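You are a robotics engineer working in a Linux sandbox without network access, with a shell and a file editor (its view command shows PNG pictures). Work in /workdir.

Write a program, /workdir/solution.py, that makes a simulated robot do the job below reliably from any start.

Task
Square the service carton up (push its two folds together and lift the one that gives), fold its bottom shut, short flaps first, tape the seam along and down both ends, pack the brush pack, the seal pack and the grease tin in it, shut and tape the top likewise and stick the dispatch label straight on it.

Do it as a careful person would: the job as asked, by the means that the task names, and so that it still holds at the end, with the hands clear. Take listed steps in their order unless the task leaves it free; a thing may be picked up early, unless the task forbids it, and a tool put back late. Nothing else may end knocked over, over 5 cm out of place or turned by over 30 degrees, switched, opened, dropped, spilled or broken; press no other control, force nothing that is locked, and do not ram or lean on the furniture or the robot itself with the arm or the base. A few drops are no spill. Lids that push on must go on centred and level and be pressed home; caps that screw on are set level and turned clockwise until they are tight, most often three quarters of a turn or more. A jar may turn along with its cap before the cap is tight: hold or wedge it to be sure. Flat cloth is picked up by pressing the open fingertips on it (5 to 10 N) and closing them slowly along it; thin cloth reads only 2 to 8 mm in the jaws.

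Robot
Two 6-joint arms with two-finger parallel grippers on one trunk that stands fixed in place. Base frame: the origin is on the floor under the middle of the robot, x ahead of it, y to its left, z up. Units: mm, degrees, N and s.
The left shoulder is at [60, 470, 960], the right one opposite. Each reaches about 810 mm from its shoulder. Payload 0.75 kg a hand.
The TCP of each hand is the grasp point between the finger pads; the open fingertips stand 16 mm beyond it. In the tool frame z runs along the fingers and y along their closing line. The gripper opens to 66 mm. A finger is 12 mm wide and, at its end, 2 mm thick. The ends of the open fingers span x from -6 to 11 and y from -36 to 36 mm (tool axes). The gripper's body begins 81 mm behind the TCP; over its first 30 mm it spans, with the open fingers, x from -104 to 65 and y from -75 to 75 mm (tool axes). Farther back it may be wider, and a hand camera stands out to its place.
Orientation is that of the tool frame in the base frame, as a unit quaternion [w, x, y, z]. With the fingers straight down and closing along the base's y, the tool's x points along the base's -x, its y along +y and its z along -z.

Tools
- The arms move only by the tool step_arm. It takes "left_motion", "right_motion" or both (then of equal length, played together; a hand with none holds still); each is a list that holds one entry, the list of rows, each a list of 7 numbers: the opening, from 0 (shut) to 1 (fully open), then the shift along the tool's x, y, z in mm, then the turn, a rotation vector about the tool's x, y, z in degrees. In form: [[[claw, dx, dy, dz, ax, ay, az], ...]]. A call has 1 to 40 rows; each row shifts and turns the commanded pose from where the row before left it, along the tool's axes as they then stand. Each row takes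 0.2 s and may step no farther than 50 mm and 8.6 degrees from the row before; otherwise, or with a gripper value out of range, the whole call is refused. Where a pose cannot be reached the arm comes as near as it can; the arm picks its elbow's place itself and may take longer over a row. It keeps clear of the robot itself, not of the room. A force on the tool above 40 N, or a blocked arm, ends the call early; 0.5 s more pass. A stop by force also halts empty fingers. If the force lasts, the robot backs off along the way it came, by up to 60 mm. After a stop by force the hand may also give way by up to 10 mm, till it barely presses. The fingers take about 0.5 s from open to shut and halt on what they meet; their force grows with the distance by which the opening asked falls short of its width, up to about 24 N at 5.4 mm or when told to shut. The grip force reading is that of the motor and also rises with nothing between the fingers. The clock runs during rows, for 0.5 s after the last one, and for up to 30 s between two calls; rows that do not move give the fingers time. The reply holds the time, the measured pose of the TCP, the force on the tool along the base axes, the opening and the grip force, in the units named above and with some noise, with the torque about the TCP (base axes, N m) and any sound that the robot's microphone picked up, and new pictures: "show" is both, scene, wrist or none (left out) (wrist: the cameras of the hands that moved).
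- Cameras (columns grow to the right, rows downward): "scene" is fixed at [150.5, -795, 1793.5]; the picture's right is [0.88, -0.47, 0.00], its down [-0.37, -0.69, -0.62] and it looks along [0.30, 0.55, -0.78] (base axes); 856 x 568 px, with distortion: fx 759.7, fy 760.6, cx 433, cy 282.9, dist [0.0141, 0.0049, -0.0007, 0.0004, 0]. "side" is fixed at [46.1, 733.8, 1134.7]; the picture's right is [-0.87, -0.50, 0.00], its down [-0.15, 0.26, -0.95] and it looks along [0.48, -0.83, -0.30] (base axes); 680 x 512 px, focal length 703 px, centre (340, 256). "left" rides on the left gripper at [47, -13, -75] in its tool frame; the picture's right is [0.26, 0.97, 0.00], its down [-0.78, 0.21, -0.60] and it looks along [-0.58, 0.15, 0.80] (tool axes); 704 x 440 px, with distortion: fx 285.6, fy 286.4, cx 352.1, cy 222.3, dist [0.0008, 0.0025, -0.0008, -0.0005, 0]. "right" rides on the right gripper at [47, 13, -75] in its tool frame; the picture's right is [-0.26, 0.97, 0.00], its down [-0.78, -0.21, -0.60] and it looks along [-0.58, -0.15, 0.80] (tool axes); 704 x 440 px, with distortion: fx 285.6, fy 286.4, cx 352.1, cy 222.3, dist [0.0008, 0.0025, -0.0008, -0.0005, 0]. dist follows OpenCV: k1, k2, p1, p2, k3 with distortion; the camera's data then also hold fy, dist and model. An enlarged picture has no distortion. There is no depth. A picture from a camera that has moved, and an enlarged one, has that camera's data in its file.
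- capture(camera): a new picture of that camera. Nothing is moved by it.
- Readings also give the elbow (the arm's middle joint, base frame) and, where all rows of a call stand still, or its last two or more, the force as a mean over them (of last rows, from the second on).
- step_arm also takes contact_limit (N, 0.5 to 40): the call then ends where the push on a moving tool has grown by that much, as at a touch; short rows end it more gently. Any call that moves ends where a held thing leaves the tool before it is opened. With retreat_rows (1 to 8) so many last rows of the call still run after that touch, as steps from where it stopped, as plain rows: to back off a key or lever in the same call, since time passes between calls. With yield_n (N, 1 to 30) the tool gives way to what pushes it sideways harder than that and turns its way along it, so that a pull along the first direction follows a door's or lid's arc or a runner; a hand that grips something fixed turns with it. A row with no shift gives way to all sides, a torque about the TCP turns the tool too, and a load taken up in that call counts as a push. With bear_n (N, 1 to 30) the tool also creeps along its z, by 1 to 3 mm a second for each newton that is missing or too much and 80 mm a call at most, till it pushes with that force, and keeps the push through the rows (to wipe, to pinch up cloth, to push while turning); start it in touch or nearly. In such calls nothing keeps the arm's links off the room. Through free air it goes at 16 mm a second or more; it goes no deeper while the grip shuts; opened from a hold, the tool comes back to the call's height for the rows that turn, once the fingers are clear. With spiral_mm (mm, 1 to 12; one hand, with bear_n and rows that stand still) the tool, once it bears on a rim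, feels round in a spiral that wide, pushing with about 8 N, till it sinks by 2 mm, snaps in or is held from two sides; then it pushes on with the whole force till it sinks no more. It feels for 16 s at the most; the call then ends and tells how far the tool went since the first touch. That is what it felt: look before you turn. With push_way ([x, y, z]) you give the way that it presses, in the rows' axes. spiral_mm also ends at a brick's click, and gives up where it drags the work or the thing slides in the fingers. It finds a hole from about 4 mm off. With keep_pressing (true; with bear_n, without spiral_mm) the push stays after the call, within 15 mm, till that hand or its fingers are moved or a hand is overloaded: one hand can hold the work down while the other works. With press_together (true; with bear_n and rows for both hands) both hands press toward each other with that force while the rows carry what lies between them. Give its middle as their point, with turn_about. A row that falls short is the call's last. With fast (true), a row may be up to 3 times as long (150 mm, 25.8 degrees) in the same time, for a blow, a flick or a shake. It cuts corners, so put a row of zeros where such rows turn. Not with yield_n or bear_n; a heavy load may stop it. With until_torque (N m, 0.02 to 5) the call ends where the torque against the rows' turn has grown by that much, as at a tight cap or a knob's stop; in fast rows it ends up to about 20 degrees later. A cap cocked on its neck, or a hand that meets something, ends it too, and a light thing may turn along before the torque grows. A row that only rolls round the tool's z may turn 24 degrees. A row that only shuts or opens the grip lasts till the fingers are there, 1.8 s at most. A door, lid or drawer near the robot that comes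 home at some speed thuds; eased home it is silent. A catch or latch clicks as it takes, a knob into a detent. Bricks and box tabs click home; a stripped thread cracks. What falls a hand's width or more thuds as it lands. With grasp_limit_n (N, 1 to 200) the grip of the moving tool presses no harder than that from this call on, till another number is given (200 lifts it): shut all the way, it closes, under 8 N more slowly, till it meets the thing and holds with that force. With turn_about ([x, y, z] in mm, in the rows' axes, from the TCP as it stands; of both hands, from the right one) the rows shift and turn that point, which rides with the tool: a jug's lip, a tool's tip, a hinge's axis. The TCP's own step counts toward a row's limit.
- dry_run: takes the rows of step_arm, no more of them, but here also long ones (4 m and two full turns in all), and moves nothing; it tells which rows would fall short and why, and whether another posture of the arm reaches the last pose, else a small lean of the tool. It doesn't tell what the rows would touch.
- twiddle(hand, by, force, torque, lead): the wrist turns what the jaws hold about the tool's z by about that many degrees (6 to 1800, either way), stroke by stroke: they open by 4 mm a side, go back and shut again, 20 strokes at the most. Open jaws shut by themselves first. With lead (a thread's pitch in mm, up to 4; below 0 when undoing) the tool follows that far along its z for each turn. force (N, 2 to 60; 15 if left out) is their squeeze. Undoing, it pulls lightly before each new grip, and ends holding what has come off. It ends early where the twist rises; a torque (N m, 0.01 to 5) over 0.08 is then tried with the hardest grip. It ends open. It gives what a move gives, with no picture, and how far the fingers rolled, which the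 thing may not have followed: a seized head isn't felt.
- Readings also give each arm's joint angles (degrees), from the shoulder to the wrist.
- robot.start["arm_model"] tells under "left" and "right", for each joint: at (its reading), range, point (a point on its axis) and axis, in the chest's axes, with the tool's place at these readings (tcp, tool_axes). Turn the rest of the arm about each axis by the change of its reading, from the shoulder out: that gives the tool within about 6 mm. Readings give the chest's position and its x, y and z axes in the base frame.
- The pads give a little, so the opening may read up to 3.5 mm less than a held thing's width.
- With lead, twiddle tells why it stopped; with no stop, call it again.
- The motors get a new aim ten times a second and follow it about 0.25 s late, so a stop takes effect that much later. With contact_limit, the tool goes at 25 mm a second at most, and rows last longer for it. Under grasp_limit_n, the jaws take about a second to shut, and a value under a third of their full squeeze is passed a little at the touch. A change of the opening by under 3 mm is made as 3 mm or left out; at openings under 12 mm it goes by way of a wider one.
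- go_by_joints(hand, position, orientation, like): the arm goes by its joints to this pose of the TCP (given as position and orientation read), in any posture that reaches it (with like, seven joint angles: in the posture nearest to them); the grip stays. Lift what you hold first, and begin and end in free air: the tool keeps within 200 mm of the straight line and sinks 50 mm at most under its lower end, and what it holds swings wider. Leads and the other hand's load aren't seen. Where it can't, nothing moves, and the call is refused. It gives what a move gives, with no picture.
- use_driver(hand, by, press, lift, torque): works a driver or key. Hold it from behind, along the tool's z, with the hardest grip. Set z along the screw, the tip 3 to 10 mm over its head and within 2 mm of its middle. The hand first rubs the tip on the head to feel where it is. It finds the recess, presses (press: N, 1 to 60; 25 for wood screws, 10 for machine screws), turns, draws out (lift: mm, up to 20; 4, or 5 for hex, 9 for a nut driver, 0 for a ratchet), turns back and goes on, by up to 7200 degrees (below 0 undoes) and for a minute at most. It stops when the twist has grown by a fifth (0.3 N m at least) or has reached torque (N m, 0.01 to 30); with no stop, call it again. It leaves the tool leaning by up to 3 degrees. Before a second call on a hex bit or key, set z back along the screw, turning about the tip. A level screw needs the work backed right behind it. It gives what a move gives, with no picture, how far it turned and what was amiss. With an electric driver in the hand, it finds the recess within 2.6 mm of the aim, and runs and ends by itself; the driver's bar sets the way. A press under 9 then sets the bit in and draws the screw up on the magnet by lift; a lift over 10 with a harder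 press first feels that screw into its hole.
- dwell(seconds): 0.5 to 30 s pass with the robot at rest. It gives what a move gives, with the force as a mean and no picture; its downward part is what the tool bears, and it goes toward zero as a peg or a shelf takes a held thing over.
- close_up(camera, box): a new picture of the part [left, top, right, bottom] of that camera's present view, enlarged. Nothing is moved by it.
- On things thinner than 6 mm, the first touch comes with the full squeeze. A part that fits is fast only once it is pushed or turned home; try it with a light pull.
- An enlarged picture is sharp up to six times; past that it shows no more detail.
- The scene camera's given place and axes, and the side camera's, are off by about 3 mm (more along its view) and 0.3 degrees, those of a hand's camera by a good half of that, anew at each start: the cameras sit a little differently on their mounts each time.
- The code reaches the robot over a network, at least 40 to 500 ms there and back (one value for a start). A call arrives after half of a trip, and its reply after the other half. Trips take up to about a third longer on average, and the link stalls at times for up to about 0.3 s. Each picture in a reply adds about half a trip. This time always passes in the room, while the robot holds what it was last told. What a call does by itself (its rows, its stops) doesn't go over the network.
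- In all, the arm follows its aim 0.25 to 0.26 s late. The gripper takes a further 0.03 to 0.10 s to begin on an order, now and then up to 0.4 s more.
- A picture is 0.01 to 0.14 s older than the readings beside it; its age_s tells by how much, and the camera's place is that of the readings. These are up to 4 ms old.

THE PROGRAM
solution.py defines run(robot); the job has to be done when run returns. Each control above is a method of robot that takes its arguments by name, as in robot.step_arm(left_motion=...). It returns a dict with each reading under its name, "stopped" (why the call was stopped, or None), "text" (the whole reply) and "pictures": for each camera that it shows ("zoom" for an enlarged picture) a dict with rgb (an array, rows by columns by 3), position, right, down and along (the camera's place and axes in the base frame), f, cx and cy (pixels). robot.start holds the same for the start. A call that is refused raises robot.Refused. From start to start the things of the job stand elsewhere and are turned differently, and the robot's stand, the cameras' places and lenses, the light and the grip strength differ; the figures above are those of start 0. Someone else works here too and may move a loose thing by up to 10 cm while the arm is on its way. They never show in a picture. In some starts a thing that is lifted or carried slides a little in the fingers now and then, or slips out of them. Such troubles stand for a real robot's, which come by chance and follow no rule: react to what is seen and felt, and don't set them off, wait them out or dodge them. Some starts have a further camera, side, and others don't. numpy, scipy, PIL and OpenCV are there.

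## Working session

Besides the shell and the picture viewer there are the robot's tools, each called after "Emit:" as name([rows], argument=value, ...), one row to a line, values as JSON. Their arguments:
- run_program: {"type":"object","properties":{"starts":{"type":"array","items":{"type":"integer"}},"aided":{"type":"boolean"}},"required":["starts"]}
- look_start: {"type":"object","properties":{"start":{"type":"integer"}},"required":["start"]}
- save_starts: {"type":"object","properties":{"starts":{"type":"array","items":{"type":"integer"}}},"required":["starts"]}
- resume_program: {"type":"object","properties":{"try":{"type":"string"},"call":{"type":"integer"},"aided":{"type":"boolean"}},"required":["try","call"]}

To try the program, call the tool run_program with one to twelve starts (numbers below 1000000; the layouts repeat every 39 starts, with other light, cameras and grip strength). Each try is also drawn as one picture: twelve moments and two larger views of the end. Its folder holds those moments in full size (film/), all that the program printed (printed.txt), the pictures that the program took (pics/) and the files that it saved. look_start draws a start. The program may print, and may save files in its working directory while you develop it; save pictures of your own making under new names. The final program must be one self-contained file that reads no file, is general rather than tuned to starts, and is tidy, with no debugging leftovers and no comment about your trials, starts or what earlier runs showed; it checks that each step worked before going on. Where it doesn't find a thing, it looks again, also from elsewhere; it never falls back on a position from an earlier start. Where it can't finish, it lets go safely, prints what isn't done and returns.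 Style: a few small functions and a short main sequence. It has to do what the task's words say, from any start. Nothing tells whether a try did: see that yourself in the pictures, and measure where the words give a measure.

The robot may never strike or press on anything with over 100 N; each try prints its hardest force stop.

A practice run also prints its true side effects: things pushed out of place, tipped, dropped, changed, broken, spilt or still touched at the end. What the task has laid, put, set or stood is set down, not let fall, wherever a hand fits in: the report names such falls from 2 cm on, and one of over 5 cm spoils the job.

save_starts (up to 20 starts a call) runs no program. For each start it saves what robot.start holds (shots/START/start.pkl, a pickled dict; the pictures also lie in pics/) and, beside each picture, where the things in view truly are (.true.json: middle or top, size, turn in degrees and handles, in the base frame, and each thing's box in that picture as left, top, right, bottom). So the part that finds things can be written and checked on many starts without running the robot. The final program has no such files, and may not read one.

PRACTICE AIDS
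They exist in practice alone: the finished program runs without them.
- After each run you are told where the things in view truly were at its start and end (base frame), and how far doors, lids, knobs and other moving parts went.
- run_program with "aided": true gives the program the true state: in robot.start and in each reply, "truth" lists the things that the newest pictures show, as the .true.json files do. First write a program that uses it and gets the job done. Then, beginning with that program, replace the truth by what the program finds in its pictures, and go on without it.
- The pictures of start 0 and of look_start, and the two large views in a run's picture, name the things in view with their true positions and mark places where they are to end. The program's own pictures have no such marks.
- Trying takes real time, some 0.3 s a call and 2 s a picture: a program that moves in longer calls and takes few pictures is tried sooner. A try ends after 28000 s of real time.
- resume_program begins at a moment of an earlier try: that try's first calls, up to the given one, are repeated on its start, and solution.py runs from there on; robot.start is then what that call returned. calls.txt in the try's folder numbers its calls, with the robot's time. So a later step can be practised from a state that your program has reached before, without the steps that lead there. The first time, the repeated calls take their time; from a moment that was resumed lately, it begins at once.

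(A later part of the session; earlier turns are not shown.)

```bash
cd /workdir; cat src/g_carton.py src/h_site.py src/k_close.py src/k_tape.py
```

```text
# ---------------------------------------------------------------- the carton

ON_FLAPS, ON_BOTTOM = 177, 105      # height of the upper creases, with the lower flaps open or shut
FLAPS = "near", "left", "far", "right"


def carton_faces(shear, upper, lower):
    """Walls and flaps about the carton's middle: x along the seam, z along the tube. Flaps at None are left out."""
    side = az(shear) * 75
    corners = [110 * X + side, 110 * X - side, -110 * X - side, -110 * X + side]
    faces = []
    for i, a in enumerate(corners):
        along, half = corners[(i + 1) % 4] - a, 51 if i % 2 else 47
        faces.append(sheet(a - half * Z, along, 2 * half * Z))
        for up, angle in ((Z, upper[i]), (-Z, lower[i])):
            if angle is not None:
                c, s = cs(angle)
                slit = unit(along) * (2 if i % 2 else 4)
                faces.append(sheet(a + half * up + slit, along - 2 * slit, 75 * (c * up + s * np.cross(unit(along), Z))))
    return np.array(faces)


class Box:
    """The upright carton. u runs along its seam toward the robot, l across it to the left, z up from the creases."""

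    def __init__(self, pose, height, shear=90, flaps=(0, 0, 0, 0), views=()):
        self.pose, self.height, self.shear, self.flaps = V(*pose), height, shear, dict(zip(FLAPS, flaps))
        self.u, self.heading, self.views = az(pose[2]), pose[2], views
        self.l = np.cross(self.u, Z)
        self.roll, self.grip = (180, -34 * Z) if height == ON_FLAPS else (0, 34 * Z)      # see squeezing

    def at(self, u=0, l=0, z=0):
        return V(*self.pose[:2], TABLE + self.height + z) + u * self.u + l * self.l

    def crease(self, flap):
        """Middle of a flap's crease, and the level direction in which the flap shuts."""
        side = rot(Z * self.shear) @ self.u
        return {"near": (self.at(108.5, 0, -4), np.cross(side, -Z)), "far": (self.at(-108.5, 0, -4), np.cross(side, Z)),
                "left": (self.at() - 73.5 * side, -self.l), "right": (self.at() + 73.5 * side, self.l)}[flap]

    def model(self, x):
        """x: place, heading, shear and the four flaps' angles."""
        covered = min(self.flaps["left"], self.flaps["right"]) > 60
        upper = [None if covered and i % 2 == 0 else a for i, a in enumerate(x[4:])]
        faces = carton_faces(x[3], upper, [0 if self.height == ON_FLAPS else None] * 4)
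        return outlined(placed(faces + (self.height - 51) * Z, x))

    def flap_angle(self, views, x, i):
        """The angle at which the views best show free edges of flap i that the rest of the carton does not account for."""
        def faces(upper, lower=None):
            return placed(carton_faces(x[3], upper, [lower] * 4) + (self.height - 51) * Z, x)

        angles = np.arange(-75, 135 if i % 2 == 0 else 96, 2)
        ends, rest = outlined(faces([None if k == i else a for k, a in enumerate(x[4:])], 0 if self.height == ON_FLAPS else None))
        known = np.linspace(ends[:, 0], ends[:, 1], 80).reshape(-1, 3)
        a, b, c, d = np.array([faces([angle if k == i else None for k in range(4)])[i + 1] for angle in angles]).swapaxes(0, 1)
        lines = [(p, q, k) for p, q, n, first in ((d, c, 18, .05), (a, d, 7, .3), (b, c, 7, .3)) for k in np.linspace(first, .95, n)]
        P, along = np.concatenate([p + k * (q - p) for p, q, k in lines]), np.concatenate([q - p for p, q, _ in lines])
        score = 0
        for view in views:
            profiles, _, seen = contrast(view, P, along, rest, 8)
            apart = KDTree(view.project(known[~hidden(view.p, known, rest)])).query(view.project(P))[0]
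            seen &= apart > APART * view.K[0, 0] / np.linalg.norm(P - view.p, axis=1)
            score += ((np.minimum(profiles[:, 6:11].max(1), .4) - BASE) * seen).reshape(len(lines), -1).sum(0)
        return angles[np.argmax(score)], angles, score

    def shows(self, kind):
        """Whether a pack's colour shows on the carton's floor in the views that the carton was measured in."""
        like, P = top_view([v for v in self.views if v.name != "scene"], TABLE + kind.height, kind.likeness, self.at(), 140)
        inside = (np.abs((P - self.at()) @ np.stack([self.u, self.l], 1)) < (105, 70)).all(2)
        return 16 * like[inside].sum() > 400

    def room(self):
        return [(self.pose, [(232, 216, 0, 0, 180)])]

    def state(self):
        return V(*self.pose, self.shear, *self.flaps.values())


def lying(x):
    """Edges and faces of the open tube on its long wall; x: middle of that wall, its bearing, the walls' angle."""
    c, s = cs(x[3])
    faces = carton_faces(x[3], [0] * 4, [0] * 4) @ np.array([X, Z, -Y]) + V(75 * c, 0, 75 * s + 2)
    return outlined(placed(faces, x))


def search(views, model, guess, spread, good=.68):
    """Fit a model near the guess; if little of it is seen there, try all round."""
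    best = fit_edges(views, model, guess, spread)
    for radius, count, turns in ((30, 3, (-16, 0, 16)), (80, 9, (0,))):
        if best[1] < good:
            shifts = [np.pad(radius * az(a) + turn * Z, (0, len(guess) - 3))
                      for a in np.linspace(0, 360, count, False) for turn in turns]
            best = max([best] + [fit_edges(views, model, guess + s, spread) for s in shifts], key=lambda fit: fit[1])
    return best


def look_at_box(rig, bench, *arms):
    """Measure the upright carton anew, with the fixed camera and with these hands, which are left raised."""
    box, views = bench.box, []
    for arm in arms:
        rig.rise(arm)
    for sides in ((0,) if len(arms) > 1 else (-75, 0), (45, -40)):
        views += [view_from_above(rig, arm, box.at(0, 0, -20), side) for arm in arms for side in sides]
        rig.park(rig.right)
        views.append(rig.overview(box.at(0, 0, -30), 480))
        x, share = search(views, box.model, box.state(), (12, 12, 4, 4 if box.height == ON_FLAPS else .3, 8, 8, 8, 8))
        if share > .5:
            bench.box = Box(x[:3], box.height, x[3], x[4:], views)
            return bench.box
    raise Failed("the carton is not to be seen upright")


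# ---------------------------------------------------------------- poses at the upright carton

ROLLER, GRIP = V(141.5, -50.5, 0), V(-36, -17.5, -8)       # in the tape gun's own axes
HOLD = rot(Y * -37) @ DOWN                                  # the hand's axes in those of the gun


def gun_axes(box, lean):
    return rot(box.l * -lean) @ np.stack([-Z, -box.u, -box.l], 1)


def gun_pose(box, s, z, lean, hold=HOLD, grip=GRIP):
    """Hand pose that has the gun's roller over the seam at s, z, with the handle leant toward the robot."""
    G = gun_axes(box, lean)
    return box.at(s, 0, z) + G @ (grip - ROLLER), G @ hold


def holding(box, turn=-35, force=0, tilt=43, u=19, l=29, z=0):
    """The open left hand on the shut long flaps, its far finger at u, l; as it stands, one finger is on each flap."""
    R = tool(aim(box.heading - 180 + turn, tilt), x=-Z)
    return *tip(box.at(u, l, z + 7), R, 34), -force * Z


def aside(box, force=0, z=0):
    """The left hand on the left long flap alone, out of the tape gun's way."""
    return holding(box, -80, force, 45, -20, 62, z)


def squeezing(pose, roll, grip, lift=0, away=0, force=0):
    """Both open hands on the carton's long sides; it stands upright at roll 0, and on its top flaps at 180.

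    Only the ends of the finger pads hold on card, so the hands stay nearly square to the sides."""
    M, (c, s) = rot(Z * pose[2]) @ rot(Y * roll), cs(roll)
    middle = V(*pose[:2], TABLE + 111 * abs(s) + max(54 * c, -126 * c) + lift) + M @ grip
    up = M[:, 2] * np.sign(grip[2])
    return [(*tip(middle + (79 + away) * out, tool(-out - .14 * up, x=-up)), -force * out) for out in (-M[:, 1], M[:, 1])]


def squeezing_room(rig, bench, pose, roll, grip, *kinds):
    """Least room, in degrees and millimetres, that the arms have in this hold."""
    rooms = []
    for arm, (p, R, _) in zip(rig.arms.values(), squeezing(pose, roll, grip, away=8)):
        wrist = p - 200 * R[:, 2] - SHOULDER[arm.side]
        rooms += [slack(arm.solve(p, R, True)), (norm(wrist[:2]) - 160) / 3, bench.gap(hand_points(p, R, 66), *kinds)]
    return min(rooms)


def site_score(rig, bench, box):
    """How much room the arms have, in degrees and millimetres, to shut, tape and turn the carton at this place."""
    near, far = gun_pose(box, 112, -36, near_lean(box)), gun_pose(box, -136, 26, 0)
    joints = [rig.left.solve(*holding(box)[:2]), rig.left.solve(*aside(box)[:2]), rig.right.solve(*near, True),
              rig.right.solve(*gun_pose(box, 100, 13, -3), False)]
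    gun = box.at(-140, 0, -40) + (GUN.faces.reshape(-1, 3) - 29 * Z - ROLLER) @ gun_axes(box, 0).T
    return min(*map(ease, joints), rig.right.spare(*far) + 3, rig.left.spare(*holding(box)[:2]),
               bench.gap(np.r_[patch(box.pose, 220, 150), gun]) - 8, bench.gap(hand_points(*near)) + 10,
               max(squeezing_room(rig, bench, box.pose, box.roll, box.grip + off * X) for off in (-50, 0, 50)),
               box.pose[0] - bench.edge - 80)


def near_lean(box):
    return 76 if box.height == ON_FLAPS else 69


def choose_site(rig, bench, height, leftmost=-130):
    """The best place and heading for the upright carton."""
    poses = itertools.product(range(330, 421, 10), range(leftmost, -221, -15), (155, 162, 169))
    return max((Box(pose, height) for pose in poses), key=lambda box: site_score(rig, bench, box)).pose


# ---------------------------------------------------------------- folding

def fold_short(rig, box, flap):
    """Bend a short flap far past shut and hold it there, so that it stays nearly shut.

    The light carton slides away from any push that is not steep, so the finger's back first bears on the flap's edge."""
    crease, inward = box.crease(flap)

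    def pose(h, z, upright=0, force=0):
        R = rot(np.cross(Z, inward) * 42 * (1 - upright)) @ tool(aim(bearing(box.l), 19 * upright), x=-box.l)
        return *tip(crease + h * inward + z * Z + 20 * box.l, R), -force * Z

    path = [(-18, 80), (-12, 71, 0, 3), (-6, 67, 0, 6), (0, 63, 0, 7), (15, 51, 0, 7), (30, 35, 0, 8), (44, 15, 0, 9),
            (45, 7, .5, 9), (44, 2, 1, 9), (41, -12, 1, 8), (34, -25, 1, 7)]
    path = [goal for goal in path if goal[0] > 75 * cs(box.flaps[flap])[1] - 40] or path[-5:]
    rig.right.opening = 0
    rig.hover(rig.right, *pose(path[0][0], path[0][1] + 25)[:2])
    rig.go(40, 25, right=[pose(*goal) for goal in path])
    rig.call("dwell", seconds=30)
    rig.go(70, touching=True, right=[pose(42, 0, 1), pose(42, 90, 1)])
    box.flaps[flap] = 75


def fold_shorts(rig, bench):
    rig.park(rig.left)
    for flap in ("far", "near") * 3:
        if bench.box.flaps[flap] < 69:
            fold_short(rig, bench.box, flap)
            look_at_box(rig, bench, rig.right)
    if min(bench.box.flaps["far"], bench.box.flaps["near"]) < 66:
        raise Failed("the short flaps do not stay folded")


def wedge(box, z, force=0):
    """The open right hand between the edges of the short flaps."""
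    return *tip(box.at(0, -38, z), tool(aim(bearing(box.l), 5), x=box.l)), -force * Z


def on_edge(box, flap, angle, force=0, up=0):
    """A hand that reaches in from the side and lies on a long flap's edge, so that it pushes steeply."""
    crease, inward = box.crease(flap)
    c, s = cs(angle)
    along = (65 if flap == "left" else 0) - (crease - box.at()) @ box.u
    place = crease + along * box.u + (75 * s + 16) * inward + (75 * c + 3 * s + 4 + up) * Z
    return *tip(place, tool(aim(bearing(inward), 72), x=-Z)), -force * Z


def crease_long(rig, box, flap):
    """Bend a long flap so far that it stays half shut; for the first, the right hand holds the short flaps down."""
    arm, start = rig.arms[flap], box.flaps[flap]

    def arc(*angles):
        rig.go(35, touching=True, **{flap: [on_edge(box, flap, a, 11) for a in np.linspace(*angles, 7)]})

    arm.opening = 40
    rig.hover(arm, *on_edge(box, flap, start, 0, 18)[:2])
    if flap == "left":
        rig.right.opening = 66
        rig.hover(rig.right, *wedge(box, 40)[:2])
        rig.go(35, right=[wedge(box, -5), wedge(box, -26, 8)])
    rig.go(35, **{flap: on_edge(box, flap, start)})
    arc(start, 42)
    if flap == "left":
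        rig.go(60, touching=True, right=[(*wedge(box, -20), 40), wedge(box, 130)])
    arc(42, 83)
    rig.call("dwell", seconds=15)
    rig.go(60, touching=True, **{flap: [on_edge(box, flap, a) for a in (70, 57, 45)] + [on_edge(box, flap, 45, 0, 40)]})
    box.flaps.update({flap: 47, "near": 87, "far": 87})


def press_longs(rig, box):
    """Press both long flaps shut with the right hand, and hand them over to the left one."""
    def both(angle, force=0, up=0):
        c, s = cs(angle)
        return *tip(box.at(-72, 0, 52 * c + 3 + up), tool(-Z, x=box.u)), -force * Z, 2 * (73.5 - 52 * s) - 3

    rig.right.opening = 66
    rig.hover(rig.right, *both(48, 0, 25)[:2])
    rig.go(30, right=[both(a, a / 5) for a in (48, 58, 68, 78, 90)])
    rig.left.opening = 66
    rig.hover(rig.left, *holding(box, z=15)[:2])
    rig.go(30, left=[holding(box), holding(box, force=20)])
    rig.go(80, right=[both(90), both(90, 0, 30)])
    rig.rise(rig.right)
    box.flaps.update(near=90, far=90, left=90, right=90)


def fold_longs(rig, bench):
    """Crease the long flaps over the short ones."""
    for flap in ("left", "right"):
        if bench.box.flaps[flap] < 36:
            crease_long(rig, bench.box, flap)
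            if look_at_box(rig, bench, rig.left, rig.right).flaps[flap] < 36:
                raise Failed(f"the {flap} flap does not stay folded")


# ---------------------------------------------------------------- taping

def gun_grasp(arm, pose):
    """Joint angles that take the lying tape gun by its handle, from behind."""
    G = rot(Z * pose[2])
    ways = [arm.solve(V(*pose[:2], TABLE + 29) + G @ (GRIP - 2 * X), G @ rot(Y * -tilt) @ DOWN) for tilt in (35, 31, 27, 23)]
    return max(ways, key=lambda q: min(ease(q), 3))


def take_gun(rig, bench):
    """Pick the tape gun up in a light grip, so that it sinks till its handle bears on the hand, then grip it hard."""
    right, pose = rig.right, bench.locate(rig, GUN, rig.right)
    way = right.ascent(gun_grasp(right, pose), TABLE + 100)[::-1]
    right.opening = 50
    rig.hover(right, *right.place(way[0]), way[0][4] < 0)
    bench.confirm(rig, GUN, right)
    rig.trace(right, way, 50)
    rig.grip(right, 0, 13)
    if abs(right.width - 22) > 4:
        raise Failed("the tape gun is not in the hand")
    if bench.gun_home is None:
        bench.gun_home = pose
    right.taken_at = gun_grasp(right, bench.gun_home)
    rig.trace(right, way[::-1], 60)
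    rig.grip(right, 0)
    rig.rise(right)


GUN_EDGES = np.concatenate([level(ring(55, 35.5, 7.5), 24), level(ring(55, 35.5, 7.5), -24), level(ring(38, 35.5, 7.5), 24),
                            [[V(85.3, 30.7, z), V(130.6, -55.6, z)] for z in (24, -24)],
                            level(ring(12, *ROLLER[:2]), 25), [[ROLLER + V(12, 0, z) for z in (24, -24)]]])


class Pass:
    """One pass of the tape gun over the carton. The tape is heard to rip off the roll as it is laid, and to snap."""

    def __init__(self, rig, box, side):
        self.rig, self.box, self.side, self.hold, self.grip = rig, box, side, HOLD, GRIP

    def pose(self, s, z, lean, force=0, l=0):
        """Pressing on the carton makes the roller drift to the right, which is allowed for."""
        p, R = gun_pose(self.box, s, z, lean, self.hold, self.grip)
        return p + (l + self.side + force / 3) * self.box.l, R, -force * Z

    def roll(self, speed, *goals, touching=True):
        """Take the gun through these poses; tells whether tape was laid on the way."""
        before = len(self.rig.heard)
        self.rig.go(speed, 25, touching, right=[self.pose(*goal) for goal in goals])
        return "rip" in self.rig.heard[before:]

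    def turn(self, s, z, lean, flip):
        """Turn the gun about its roller, which stays where it is, into the other posture of the wrist."""
        arm, roller = self.rig.right, self.hold.T @ (ROLLER - self.grip)
        p, R, _ = self.pose(s, z, lean)
        joints = np.linspace(arm.q, arm.solve(p, R, flip), 41)[1:]
        self.rig.follow(arm, [arm.bring(q, p + R @ roller, roller) for q in joints], 200)

    def sight(self):
        """Measure where the carton stands and how the gun sits in the jaws, from the left hand and from above."""
        def seat(x):
            return rot(x[3:]) @ self.hold, self.grip - x[:3]

        def model(x):
            hold, grip = seat(x)
            return arm.p + (GUN_EDGES - grip) @ hold @ arm.R.T, np.zeros((0, 4, 3))

        arm, box = self.rig.right, self.box
        views = [self.rig.view(self.rig.left), self.rig.overview(box.at(-60, 0, 50), 420)]
        x, share = fit_edges(views, box.model, box.state(), (5, 5, 1.5, .3, .1, .1, .1, .1))
        if share > .5:
            self.box = Box(x[:3], box.height, box.shear, x[4:])
        fits = [fit_edges(views, model, (slid, 0, 0, 0, 0, 0), (6, 3, 3, 1.5, 3, 2.5)) for slid in (0, -14, 14)]
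        x, share = max(fits, key=lambda fit: fit[1])
        if share > .45:
            self.hold, self.grip = seat(x)

    def far_end(self):
        """Dab the tape on. A steady push would only twist the gun in the jaws, which even the dab does a little."""
        right = self.rig.right
        self.rig.swing(right, right.solve(*self.pose(-95, 50, 0, 0, -170)[:2], False), 120)
        self.roll(100, (-95, 45, 0, 0, -25), touching=False)
        self.sight()
        self.roll(80, (-100, 40, 0), (-136, 26, 0), (-143, 0, -2), touching=False)
        for depth in (36, 43, 50, 57):
            self.roll(40, (-145, -19, -2), touching=False)
            laid = self.roll(140, (depth - 123, -19, -2)) | self.roll(60, (-130, -17, -2))
            if laid:
                break
        self.roll(50, (-131, 34, -1), (-104, 42, -3), touching=False)
        return laid

    def along(self):
        """Roll along the seam; halfway, the left hand makes way."""
        self.sight()
        rig, box = self.rig, self.box
        self.roll(30, (-101, 19, -3), touching=False)
        laid = [self.roll(30, (-100, 13, -3), (-97, 13, -3, 18), (-32, 13, -3, 18))]
        rig.go(80, left=[holding(box), holding(box, z=30), aside(box, z=30), aside(box, z=12)])
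        rig.go(40, left=aside(box, z=4))
        rig.go(40, left=aside(box, 18))
        laid += [self.roll(35, (32, 13, -3, 17)), self.roll(35, (97, 13, -3, 13))]
        self.roll(40, (106, 44, 0))
        return all(laid)

    def near_end(self):
        lean = near_lean(self.box)
        self.turn(108, 44, lean - 10, True)
        self.roll(60, (140, 34, lean - 8), (142, 0, lean), touching=False)
        self.roll(30, (136, -10, lean), touching=False)
        return self.roll(60, (111, -10, lean)) | self.roll(30, (109, -32, lean))

    def cut(self):
        """Tip the gun till its blade meets the tape, and take it away."""
        self.roll(60, (108, -34, 58), (107, -34, 50), (105, -34, 43))
        self.roll(60, (150, -30, 44), (150, 60, 45))
        self.turn(150, 60, 0, False)
        self.roll(100, (100, 90, 0), touching=False)


def lay_tape(rig, box, side):
    """Roll the tape up the far end, along the seam and down the near end; tells whether it lies there in one piece."""
    rig.heard, one = "", Pass(rig, box, side)
    whole = one.far_end() & one.along() & one.near_end() and "snap" not in rig.heard
    one.cut()
    rig.go(80, left=[aside(one.box), aside(one.box, z=50)])
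    return whole


def tape_seam(rig, bench):
    """Tape the long flaps shut. The tape takes only near the seam, so a further pass runs a little to one side."""
    for side in (0, 6, -6):
        recentre(rig, bench)
        press_longs(rig, bench.box)
        take_gun(rig, bench)
        whole = lay_tape(rig, bench.box, side)
        put_back(rig, rig.right)
        bench.at[GUN], bench.gun_home = bench.gun_home, None
        box = look_at_box(rig, bench, rig.left, rig.right)
        if whole and min(box.flaps["left"], box.flaps["right"]) > 64:
            return
    raise Failed("the tape does not take all along the seam")
```

```bash
cd /workdir; cat src/l_turn.py src/m_fill.py src/n_label.py src/y_main.py src/z_run.py src/c_fit.py; cat dev/main.py; cat s.sh g.sh r.sh
```

```text
# ---------------------------------------------------------------- turning over and opening the top

def carry(rig, start, goal, rolls, grip):
    """Take the carton between the open hands, and set it down at the goal, rolled from one angle to the other."""
    def hands(k, *how):
        return squeezing(start + k * (goal - start), rolls[0] + k * (rolls[1] - rolls[0]), grip, *how)

    def both(speed, *poses):
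        left, right = zip(*poses)
        rig.go(speed, 30, left=list(left), right=list(right))

    for arm, pose in zip(rig.arms.values(), hands(0, 30, 25)):
        arm.opening = 66
        rig.hover(arm, *pose[:2], True)
    both(40, hands(0, 0, 15), hands(0), hands(0, 0, 0, 15))
    both(80, *[hands(k, 30, 0, 15) for k in np.linspace(0, 1, 10)])
    both(30, hands(1, 0, 0, 15))
    both(40, hands(1), hands(1, 0, 15), hands(1, 30, 25))


def best_grip(rig, bench, start, goal, rolls, grip):
    """The room that the hands have for carry if they shift their grip along the carton, and its arguments."""
    grips = [grip + off * X for off in (0, -25, 25, -50, 50)]
    rooms = [min(squeezing_room(rig, bench, *hold, g, bench.at) for hold in zip((start, goal), rolls)) for g in grips]
    return max(rooms), (start, goal, rolls, grips[np.argmax(rooms)])


def recentre(rig, bench):
    """Carry the carton back if it has slid to where the arms have too little room."""
    box = bench.box
    score = site_score(rig, bench, box)
    if score < 3:
        site = choose_site(rig, bench, box.height)
        room, how = best_grip(rig, bench, box.pose, site, [box.roll] * 2, box.grip)
        if room > -3 and site_score(rig, bench, Box(site, box.height)) > score + 3:
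            carry(rig, *how)
            bench.box = Box(site, box.height, box.shear, box.flaps.values())
            look_at_box(rig, bench, rig.left, rig.right)


def turn_over(rig, bench):
    """Stand the carton on its bottom, in two quarter turns."""
    box = bench.box
    if box.height == ON_FLAPS:
        upright = Box(choose_site(rig, bench, ON_BOTTOM, -160), ON_BOTTOM)     # leaves room to hand packs on
        rests = [V(x, y, 175) for x in (340, 380, 420) for y in (-130, -165, -200) if x > bench.edge + 60]
        plans = [(best_grip(rig, bench, box.pose, rest, (180, 180 + turn), box.grip),
                  best_grip(rig, bench, rest, upright.pose, (180 + turn, 180 + 2 * turn), upright.grip))
                 for rest in rests for turn in (90, -90)]
        for _, how in max(plans, key=lambda plan: min(room for room, _ in plan)):
            carry(rig, *how)
        bench.box = upright
        look_at_box(rig, bench, rig.left, rig.right)


# ---------------------------------------------------------------- packing

LEAN = 23                                   # the hand fits into the carton only when it leans
BERTH = {BRUSH: (1, 10), SEAL: (-1, 6), TIN: (0, 0)}        # which end it goes to, and the grip from the pack's middle


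def spread_longs(rig, bench):
    """Bend both long flaps outward at once, to make room for the hand."""
    def both(speed, *goals):
        rig.go(speed, touching=True, **{side: [on_edge(box, side, *goal) for goal in goals] for side in rig.arms})

    box = bench.box
    start = min(0, max(box.flaps["left"], box.flaps["right"]))
    for side, arm in rig.arms.items():
        arm.opening = 40
        rig.hover(arm, *on_edge(box, side, start, 0, 18)[:2])
    both(35, (start,), *[(a, 11) for a in np.linspace(start, -46, 8)])
    rig.call("dwell", seconds=5)
    both(50, (-35,), (-24,), (-24, 0, 30))
    box.flaps.update(left=-24, right=-24)
    if look_at_box(rig, bench, rig.left, rig.right).flaps["right"] > -14:
        raise Failed("the long flaps do not stay spread")


def packing_grasp(rig, bench, kind, pose):
    """The room that the right hand has to take a pack at this pose with the lean that it needs, and how it does."""
    ways = [(turn, LEAN, 0, BERTH[kind][1]) for turn in range(0, 360, 20 if kind is TIN else 180)]
    return max((grasp_room(bench, rig.right, kind, pose, how, bench.box.room()) - abs(wrap(pose[2] + how[0] - 70)) / 40, how)
               for how in ways)


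def hand_on(rig, bench, kind):
    """Bring a pack within reach of the right hand; if there is no room for it there, shift the others away first."""
    def handy(pose):
        return -norm(pose[:2] - SHOULDER["right"][:2]) - abs(pose[2] - 70) / 2

    def fits(pose):
        return packing_grasp(rig, bench, kind, pose)[0] > 7

    others = sorted(set(PACKS) & set(bench.at) - {kind}, key=lambda k: bench.at[k][1])
    while not fits(bench.at[kind]) and not shift_pack(rig, bench, kind, handy, fits):
        if not others:
            raise Failed(f"there is no way to hand the {kind.name} on")
        shift_pack(rig, bench, others.pop(0), off_to_the_left)


def put_in(rig, bench, kind):
    """Set a pack on the carton's floor; to get to an end, the hand has to lean that way too."""
    def pose(k, z):
        p, R = grasp(kind, V(*box.at(57 * end * k, 35 - off)[:2], bearing(box.l)), 0, LEAN, 20 * end, off)
        return p + (z + (16 if end else 5)) * Z, R

    (end, off), right, box = BERTH[kind], rig.right, bench.box
    rig.park(rig.left)
    room, how = packing_grasp(rig, bench, kind, bench.locate(rig, kind, right))
    if room < 0:
        raise Failed(f"the {kind.name} has got out of reach")
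    take(rig, bench, right, kind, how)
    rig.hover(right, *pose(.6, 190))
    rig.go(80, right=[pose(.6, 50), pose(1, 20)])
    rig.go(30, right=pose(1, 0))
    rig.release(right, 12)
    rig.go(60, right=[pose(.85, 25), pose(.6, 50), pose(.6, 190)])


def pack(rig, bench, kind):
    if not bench.box.shows(kind):
        attempt(rig, bench, hand_on, kind)
        put_in(rig, bench, kind)
        if not look_at_box(rig, bench, rig.right).shows(kind):
            raise Failed(f"the {kind.name} is not in the carton")
    del bench.at[kind]


# ---------------------------------------------------------------- the label

LAYING = (12, 55, 15), (4, 30, 22), (0, 10, 33)       # back, up and pitch of the hand as it lays the label on


def label_pose(edge, heading, pitch, skew):
    """The left hand with the middle of the label's near edge between its fingertips."""
    M = rot(az(heading + 90) * pitch)
    return tip(edge + 10 * az(heading), tool(M @ az(heading + skew), y=-M @ Z))


def over_box(box, back, up, pitch, skew):
    return label_pose(box.at(64 + back, 28, 2 + up), box.heading - 180, pitch, skew)


def take_label(rig, bench):
    """Pinch the end that overhangs the feeder and peel the label off; tells how skew the hand is to it."""
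    def pose(back, up, skew):
        return label_pose(V(*at[:2], TABLE + 75 + up) - (57 + back) * az(at[2]), at[2], 15, skew)

    def room(skew):
        poses = [pose(40, 0, skew), pose(0, 0, skew), pose(30, 130, skew)] + [over_box(box, *goal, skew) for goal in LAYING]
        hands = [hand_points(*p, 33) for p in poses]
        return min(*(ease(left.solve(*p, True)) for p in poses), bench.gap(np.concatenate(hands), ()),
                   distance(np.concatenate(hands[:2]), *box.room()[0]) + 30)

    left, box, at = rig.left, bench.box, bench.locate(rig, LABEL, rig.left)
    skew = max((-25, -10, -40, 5, -50), key=lambda skew: min(room(skew), 20))
    left.opening = 33
    rig.hover(left, *pose(40, 30, skew), True)
    bench.confirm(rig, LABEL, left)
    rig.go(50, left=[pose(35, 0, skew), pose(15, 0, skew)])
    rig.go(25, left=pose(0, 0, skew))
    rig.grip(left, 0, 8)
    rig.go(35, left=[pose(10, 25, skew), pose(30, 140, skew)])
    return skew


def thumb(box, u, z, force=0):
    """The right hand on the label, leaning away from the left one."""
    return *tip(box.at(u, 28, 2 + z), tool(aim(box.heading - 45, 22), x=-box.u)), -force * Z


def lay_label(rig, box, skew):
    """Lay the label on the left flap. Its glue holds on to the finger under it, so the right hand pins it meanwhile."""
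    rig.hover(rig.left, *over_box(box, 12, 100, 15, skew), True, TABLE + 210)
    rig.go(40, left=[over_box(box, *goal, skew) for goal in LAYING])
    rig.right.opening = 0
    rig.hover(rig.right, *thumb(box, 15, 30)[:2])
    rig.go(30, right=[thumb(box, 15, 0), thumb(box, 15, 0, 12)])
    rig.grip(rig.left, 8)
    rig.go(20, left=[over_box(box, back, 12, 33, skew) for back in (5, 40)])
    rig.park(rig.left)
    for u, before in ((38, 15), (56, 38), (-12, 56), (-40, -12)):
        rig.go(40, right=[thumb(box, before, 0), thumb(box, before, 25), thumb(box, u, 25), thumb(box, u, 0), thumb(box, u, 0, 10)])
    rig.go(80, right=[thumb(box, -40, 0), thumb(box, -40, 60)])


def stick_label(rig, bench):
    rig.park(rig.right)
    lay_label(rig, bench.box, take_label(rig, bench))
    box = look_at_box(rig, bench, rig.left, rig.right)
    pose = STUCK.find(box.views, box.pose[:2] - 90, box.pose[:2] + 90)
    if pose is None:
        raise Failed("the label is not on the carton")
    if abs(wrap(pose[2] - box.heading, 180)) > 10:
        print("The label is on the carton, but not straight.")


# ---------------------------------------------------------------- the job

def back_off(rig, arm):
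    if arm.taken_at is not None and arm.width > 15:
        put_back(rig, arm)
    else:
        rig.release(arm, 15)
        rig.move(40, **{arm.side: (arm.p - 12 * arm.R[:, 2] + 8 * Z, arm.R)})


def let_go(rig):
    """Put back what the hands hold, ease their grip and take them up, clear of everything."""
    for arm, step in itertools.product((rig.right, rig.left), (back_off, Rig.rise)):
        arm.push = 0 * Z
        arm.anchor()
        try:
            step(rig, arm)
        except Failed as trouble:
            print(f"{trouble} while letting go")


def attempt(rig, bench, step, *arguments):
    """Do a step; if it fails, let go, look at the carton, and begin it again."""
    for _ in range(2):
        try:
            return step(rig, bench, *arguments)
        except Failed as trouble:
            print(f"{trouble}; trying again")
            let_go(rig)
            if bench.box:
                look_at_box(rig, bench, rig.left, rig.right)
            elif FLAT not in bench.at:
                look_at_tube(rig, bench)
    return step(rig, bench, *arguments)


JOB = [("squaring the carton up", square_up),
       ("standing it up", stand_up),
       ("folding the bottom's short flaps", fold_shorts),
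       ("folding the bottom's long flaps", fold_longs),
       ("taping the bottom", tape_seam),
       ("turning the carton over", turn_over),
       ("opening the top wide", spread_longs),
       ("packing the brush pack", pack, BRUSH),
       ("packing the seal pack", pack, SEAL),
       ("packing the grease tin", pack, TIN),
       ("folding the top's short flaps", fold_shorts),
       ("folding the top's long flaps", fold_longs),
       ("taping the top", tape_seam),
       ("sticking the label on", stick_label)]


def run(robot):
    rig, to_do = Rig(robot), list(JOB)
    try:
        bench = survey(rig)
        while to_do:
            attempt(rig, bench, *to_do[0][1:])
            to_do.pop(0)
        print("The carton is packed, taped and labelled.")
    except Failed as trouble:
        let_go(rig)
        print(f"Stopped: {trouble}. Not done: {', '.join(step[0] for step in to_do)}.")
# ---------------------------------------------------------------- fitting shapes to pictures

def colours(view, P):
    """Log colour that the view shows at the points P; nan outside the picture."""
    uv = np.float32(view.project(P)).reshape(-1, P.shape[-2], 2)
    found = [cv2.remap(view.log, part[..., 0], part[..., 1], cv2.INTER_LINEAR, borderValue=[np.nan] * 3)
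             for part in np.array_split(uv, len(uv) // 30000 + 1)]
    return np.concatenate(found).reshape(P.shape)


def hidden(eye, P, faces):
    """Which of the points lie behind one of the parallelograms."""
    o, a, b = faces[:, 0], faces[:, 1] - faces[:, 0], faces[:, 3] - faces[:, 0]
    n = np.cross(a, b)
    d = eye - P
    far = np.linalg.norm(d, axis=1)[:, None]
    t = ((o * n).sum(1) - P @ n.T) / (d @ n.T + 1e-9)
    hit = P[:, None] + t[..., None] * d[:, None] - o
    nn = (n * n).sum(1)
    i, j = (np.cross(hit, b) * n).sum(2) / nn, (np.cross(a, hit) * n).sum(2) / nn
    return ((t * far > 6) & (t < 1) & (np.minimum(i, j) > .01) & (np.maximum(i, j) < .99)).any(1)


def contrast(view, P, along, faces, reach):
    """How sharp an edge the view shows at each mm across lines through P; the way across; which points show at all."""
    along = along / np.linalg.norm(along, axis=1)[:, None]
    across = np.cross(along, P - view.p)
    across /= np.linalg.norm(across, axis=1)[:, None]
    grid = (P[:, None, None] + along[:, None, None] * V(-4, -2, 0, 2, 4)[:, None, None]
            + across[:, None, None] * np.arange(-reach - 1, reach + 2)[:, None])
    c = colours(view, grid).mean(1)
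    step = c[:, 2:] - c[:, :-2]
    grey = step.mean(2, keepdims=True)
    g = (grey[..., 0] ** 2 + 4 * ((step - grey) ** 2).sum(2)) / .08 ** 2
    seen = ~hidden(view.p, P, faces) & np.isfinite(g[:, reach]) & ((P - view.p) @ view.R[:, 2] > 30)
    profiles = np.float32(np.nan_to_num(g / (1 + g)))
    return profiles - cv2.blur(profiles, (15, 1)) * .7, across, seen


def fit_edges(views, model, x, spread, reach=36):
    """Parameters near x that lay the model's edges on edges in the views, and the share of them that is seen.

    model(x) gives its edges (n, 2, 3) and the faces (m, 4, 3) that may hide them."""
    x0, x, spread, rng = V(*x), V(*x), V(*spread), np.random.default_rng(0)
    ends = model(x)[0]
    cuts = [np.arange(4, norm(b - a) - 3, 8) / norm(b - a) for a, b in ends]
    which, part = np.repeat(np.arange(len(ends)), list(map(len, cuts))), np.concatenate(cuts)[:, None]

    def points(x):
        e = model(x)[0][which]
        return e[:, 0] * (1 - part) + e[:, 1] * part

    for width, blurs in ((1, (5, 4, 3, 3, 2, 2, 1.5, 1.5)), (.25, (1.5, 1.2, 1, 1, .7, .7))):
        P, (ends, faces) = points(x), model(x)
        moves = np.array([(points(x + d * .1) - P) * 10 for d in np.diag(spread)])
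        found = [contrast(v, P, ends[which, 1] - ends[which, 0], faces, reach) for v in views]
        profiles = np.concatenate([profiles[seen] for profiles, _, seen in found])
        gains = np.float32(np.concatenate([(moves * across).sum(2)[:, seen] for _, across, seen in found], 1))
        if len(profiles) < 20:
            return x, 0.0
        mean, cov, rows = 0 * x, np.eye(len(x)) * width ** 2, np.arange(len(profiles))
        for blur in blurs:
            soft = cv2.GaussianBlur(profiles, (0, 1), blur, borderType=cv2.BORDER_CONSTANT) * max(1, blur) ** .5
            tries = rng.multivariate_normal(mean, cov, 1200)
            at = np.clip(np.float32(tries) @ gains + reach + .5, 0, 2 * reach).astype(int)
            score = soft[rows, at].sum(1) - .5 * ((tries + (x - x0) / spread) ** 2).sum(1)
            best = tries[np.argsort(score)[-40:]]
            mean, cov = best.mean(0), np.cov(best.T) * 1.5 + np.eye(len(x)) * 1e-4
        x = x + mean * spread
    at = np.clip(mean @ gains + reach + .5, 0, 2 * reach).astype(int)
    return x, float((cv2.dilate(profiles, np.ones((1, 3)))[rows, at] > .15).mean())


def sheet(o, a, b):
    """Corners of the parallelogram that a and b span from o."""
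    return np.array([o, o + a, o + a + b, o + b])


def outlined(faces):
    faces = np.array(faces)
    return np.stack([faces, np.roll(faces, -1, 1)], 2).reshape(-1, 2, 3), faces


NAMES='square stand shorts longs tape flip spread brush seal tin shorts2 longs2 tape2 label'.split()
def dev(robot):
    def first(S):
        S['bench']=b=survey(S['rig']); log(b.edge,b.end,*[f'{k.name[:5]}{p.round()}' for k,p in b.at.items()])
    def stage(j):
        def f(S):
            D.bench=S['bench']; attempt(S['rig'],S['bench'],*j[1:])
        return f
    stages(robot,[('survey',first)]+[(n,stage(j)) for n,j in zip(NAMES,JOB)])
    b=D.bench.box
    if b and D.last=='label': log('  > label',D.seen.get('dispatch label',{}).get('centre'),D.seen.get('dispatch label',{}).get('yaw'),'box',truebox()); snap('end',b.at(0,0,-30),260)
#!/bin/bash
# s.sh N [cols] [lines]: summary of runs N
cd /workdir; for d in runs/$1*; do echo "$(basename $d): $(grep '===' $d/log.txt | tail -1 | cut -c5-) $(grep -E '> lay_tape|> take_gun' $d/log.txt | sed 's/  > lay_tape //; s/  > take_gun grip /g/; s/ q\[.*//; s/([0-9]*s)//; s/True/T/; s/False/F/' | tr '\n' ' ')"; grep -E "EXC|^  !" $d/log.txt | sed "s/a move was stopped: stopped in row//; s/the force on the tool passed its limit at//; s/ (the readings.*one//; s/; the commanded pose is now the measured one//; s/; trying again//; s/  */ /g; s/\[ /[/g; s/[(']//g; s/),//g" | cut -c1-${2:-150} | uniq | tail -${3:-4}; done
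#!/bin/bash
# g.sh run from-regex n [cols]: n log lines from the first match on
cd /workdir; sed 's/stopped in row/row/; s/the force on the tool//; s/ (the readings.*//; s/  */ /g; s/\[ /[/g; s/, / /g; s/heard: //' runs/$1/log.txt | grep -m1 -A$3 -E "$2" | tail -n ${5:-999} | cut -c1-${4:-160}
#!/bin/bash
# r.sh run stage [extra cfg]: prepare resume after that stage; prints the call number
cd /workdir; d=$(ls -d runs/$1* | head -1); echo "dict(state='/workdir/$d/st_$2.pkl',$3)" > cfg.txt; ./mk.sh main; echo $(basename $d) $(grep "=== $2 done" $d/log.txt)
```

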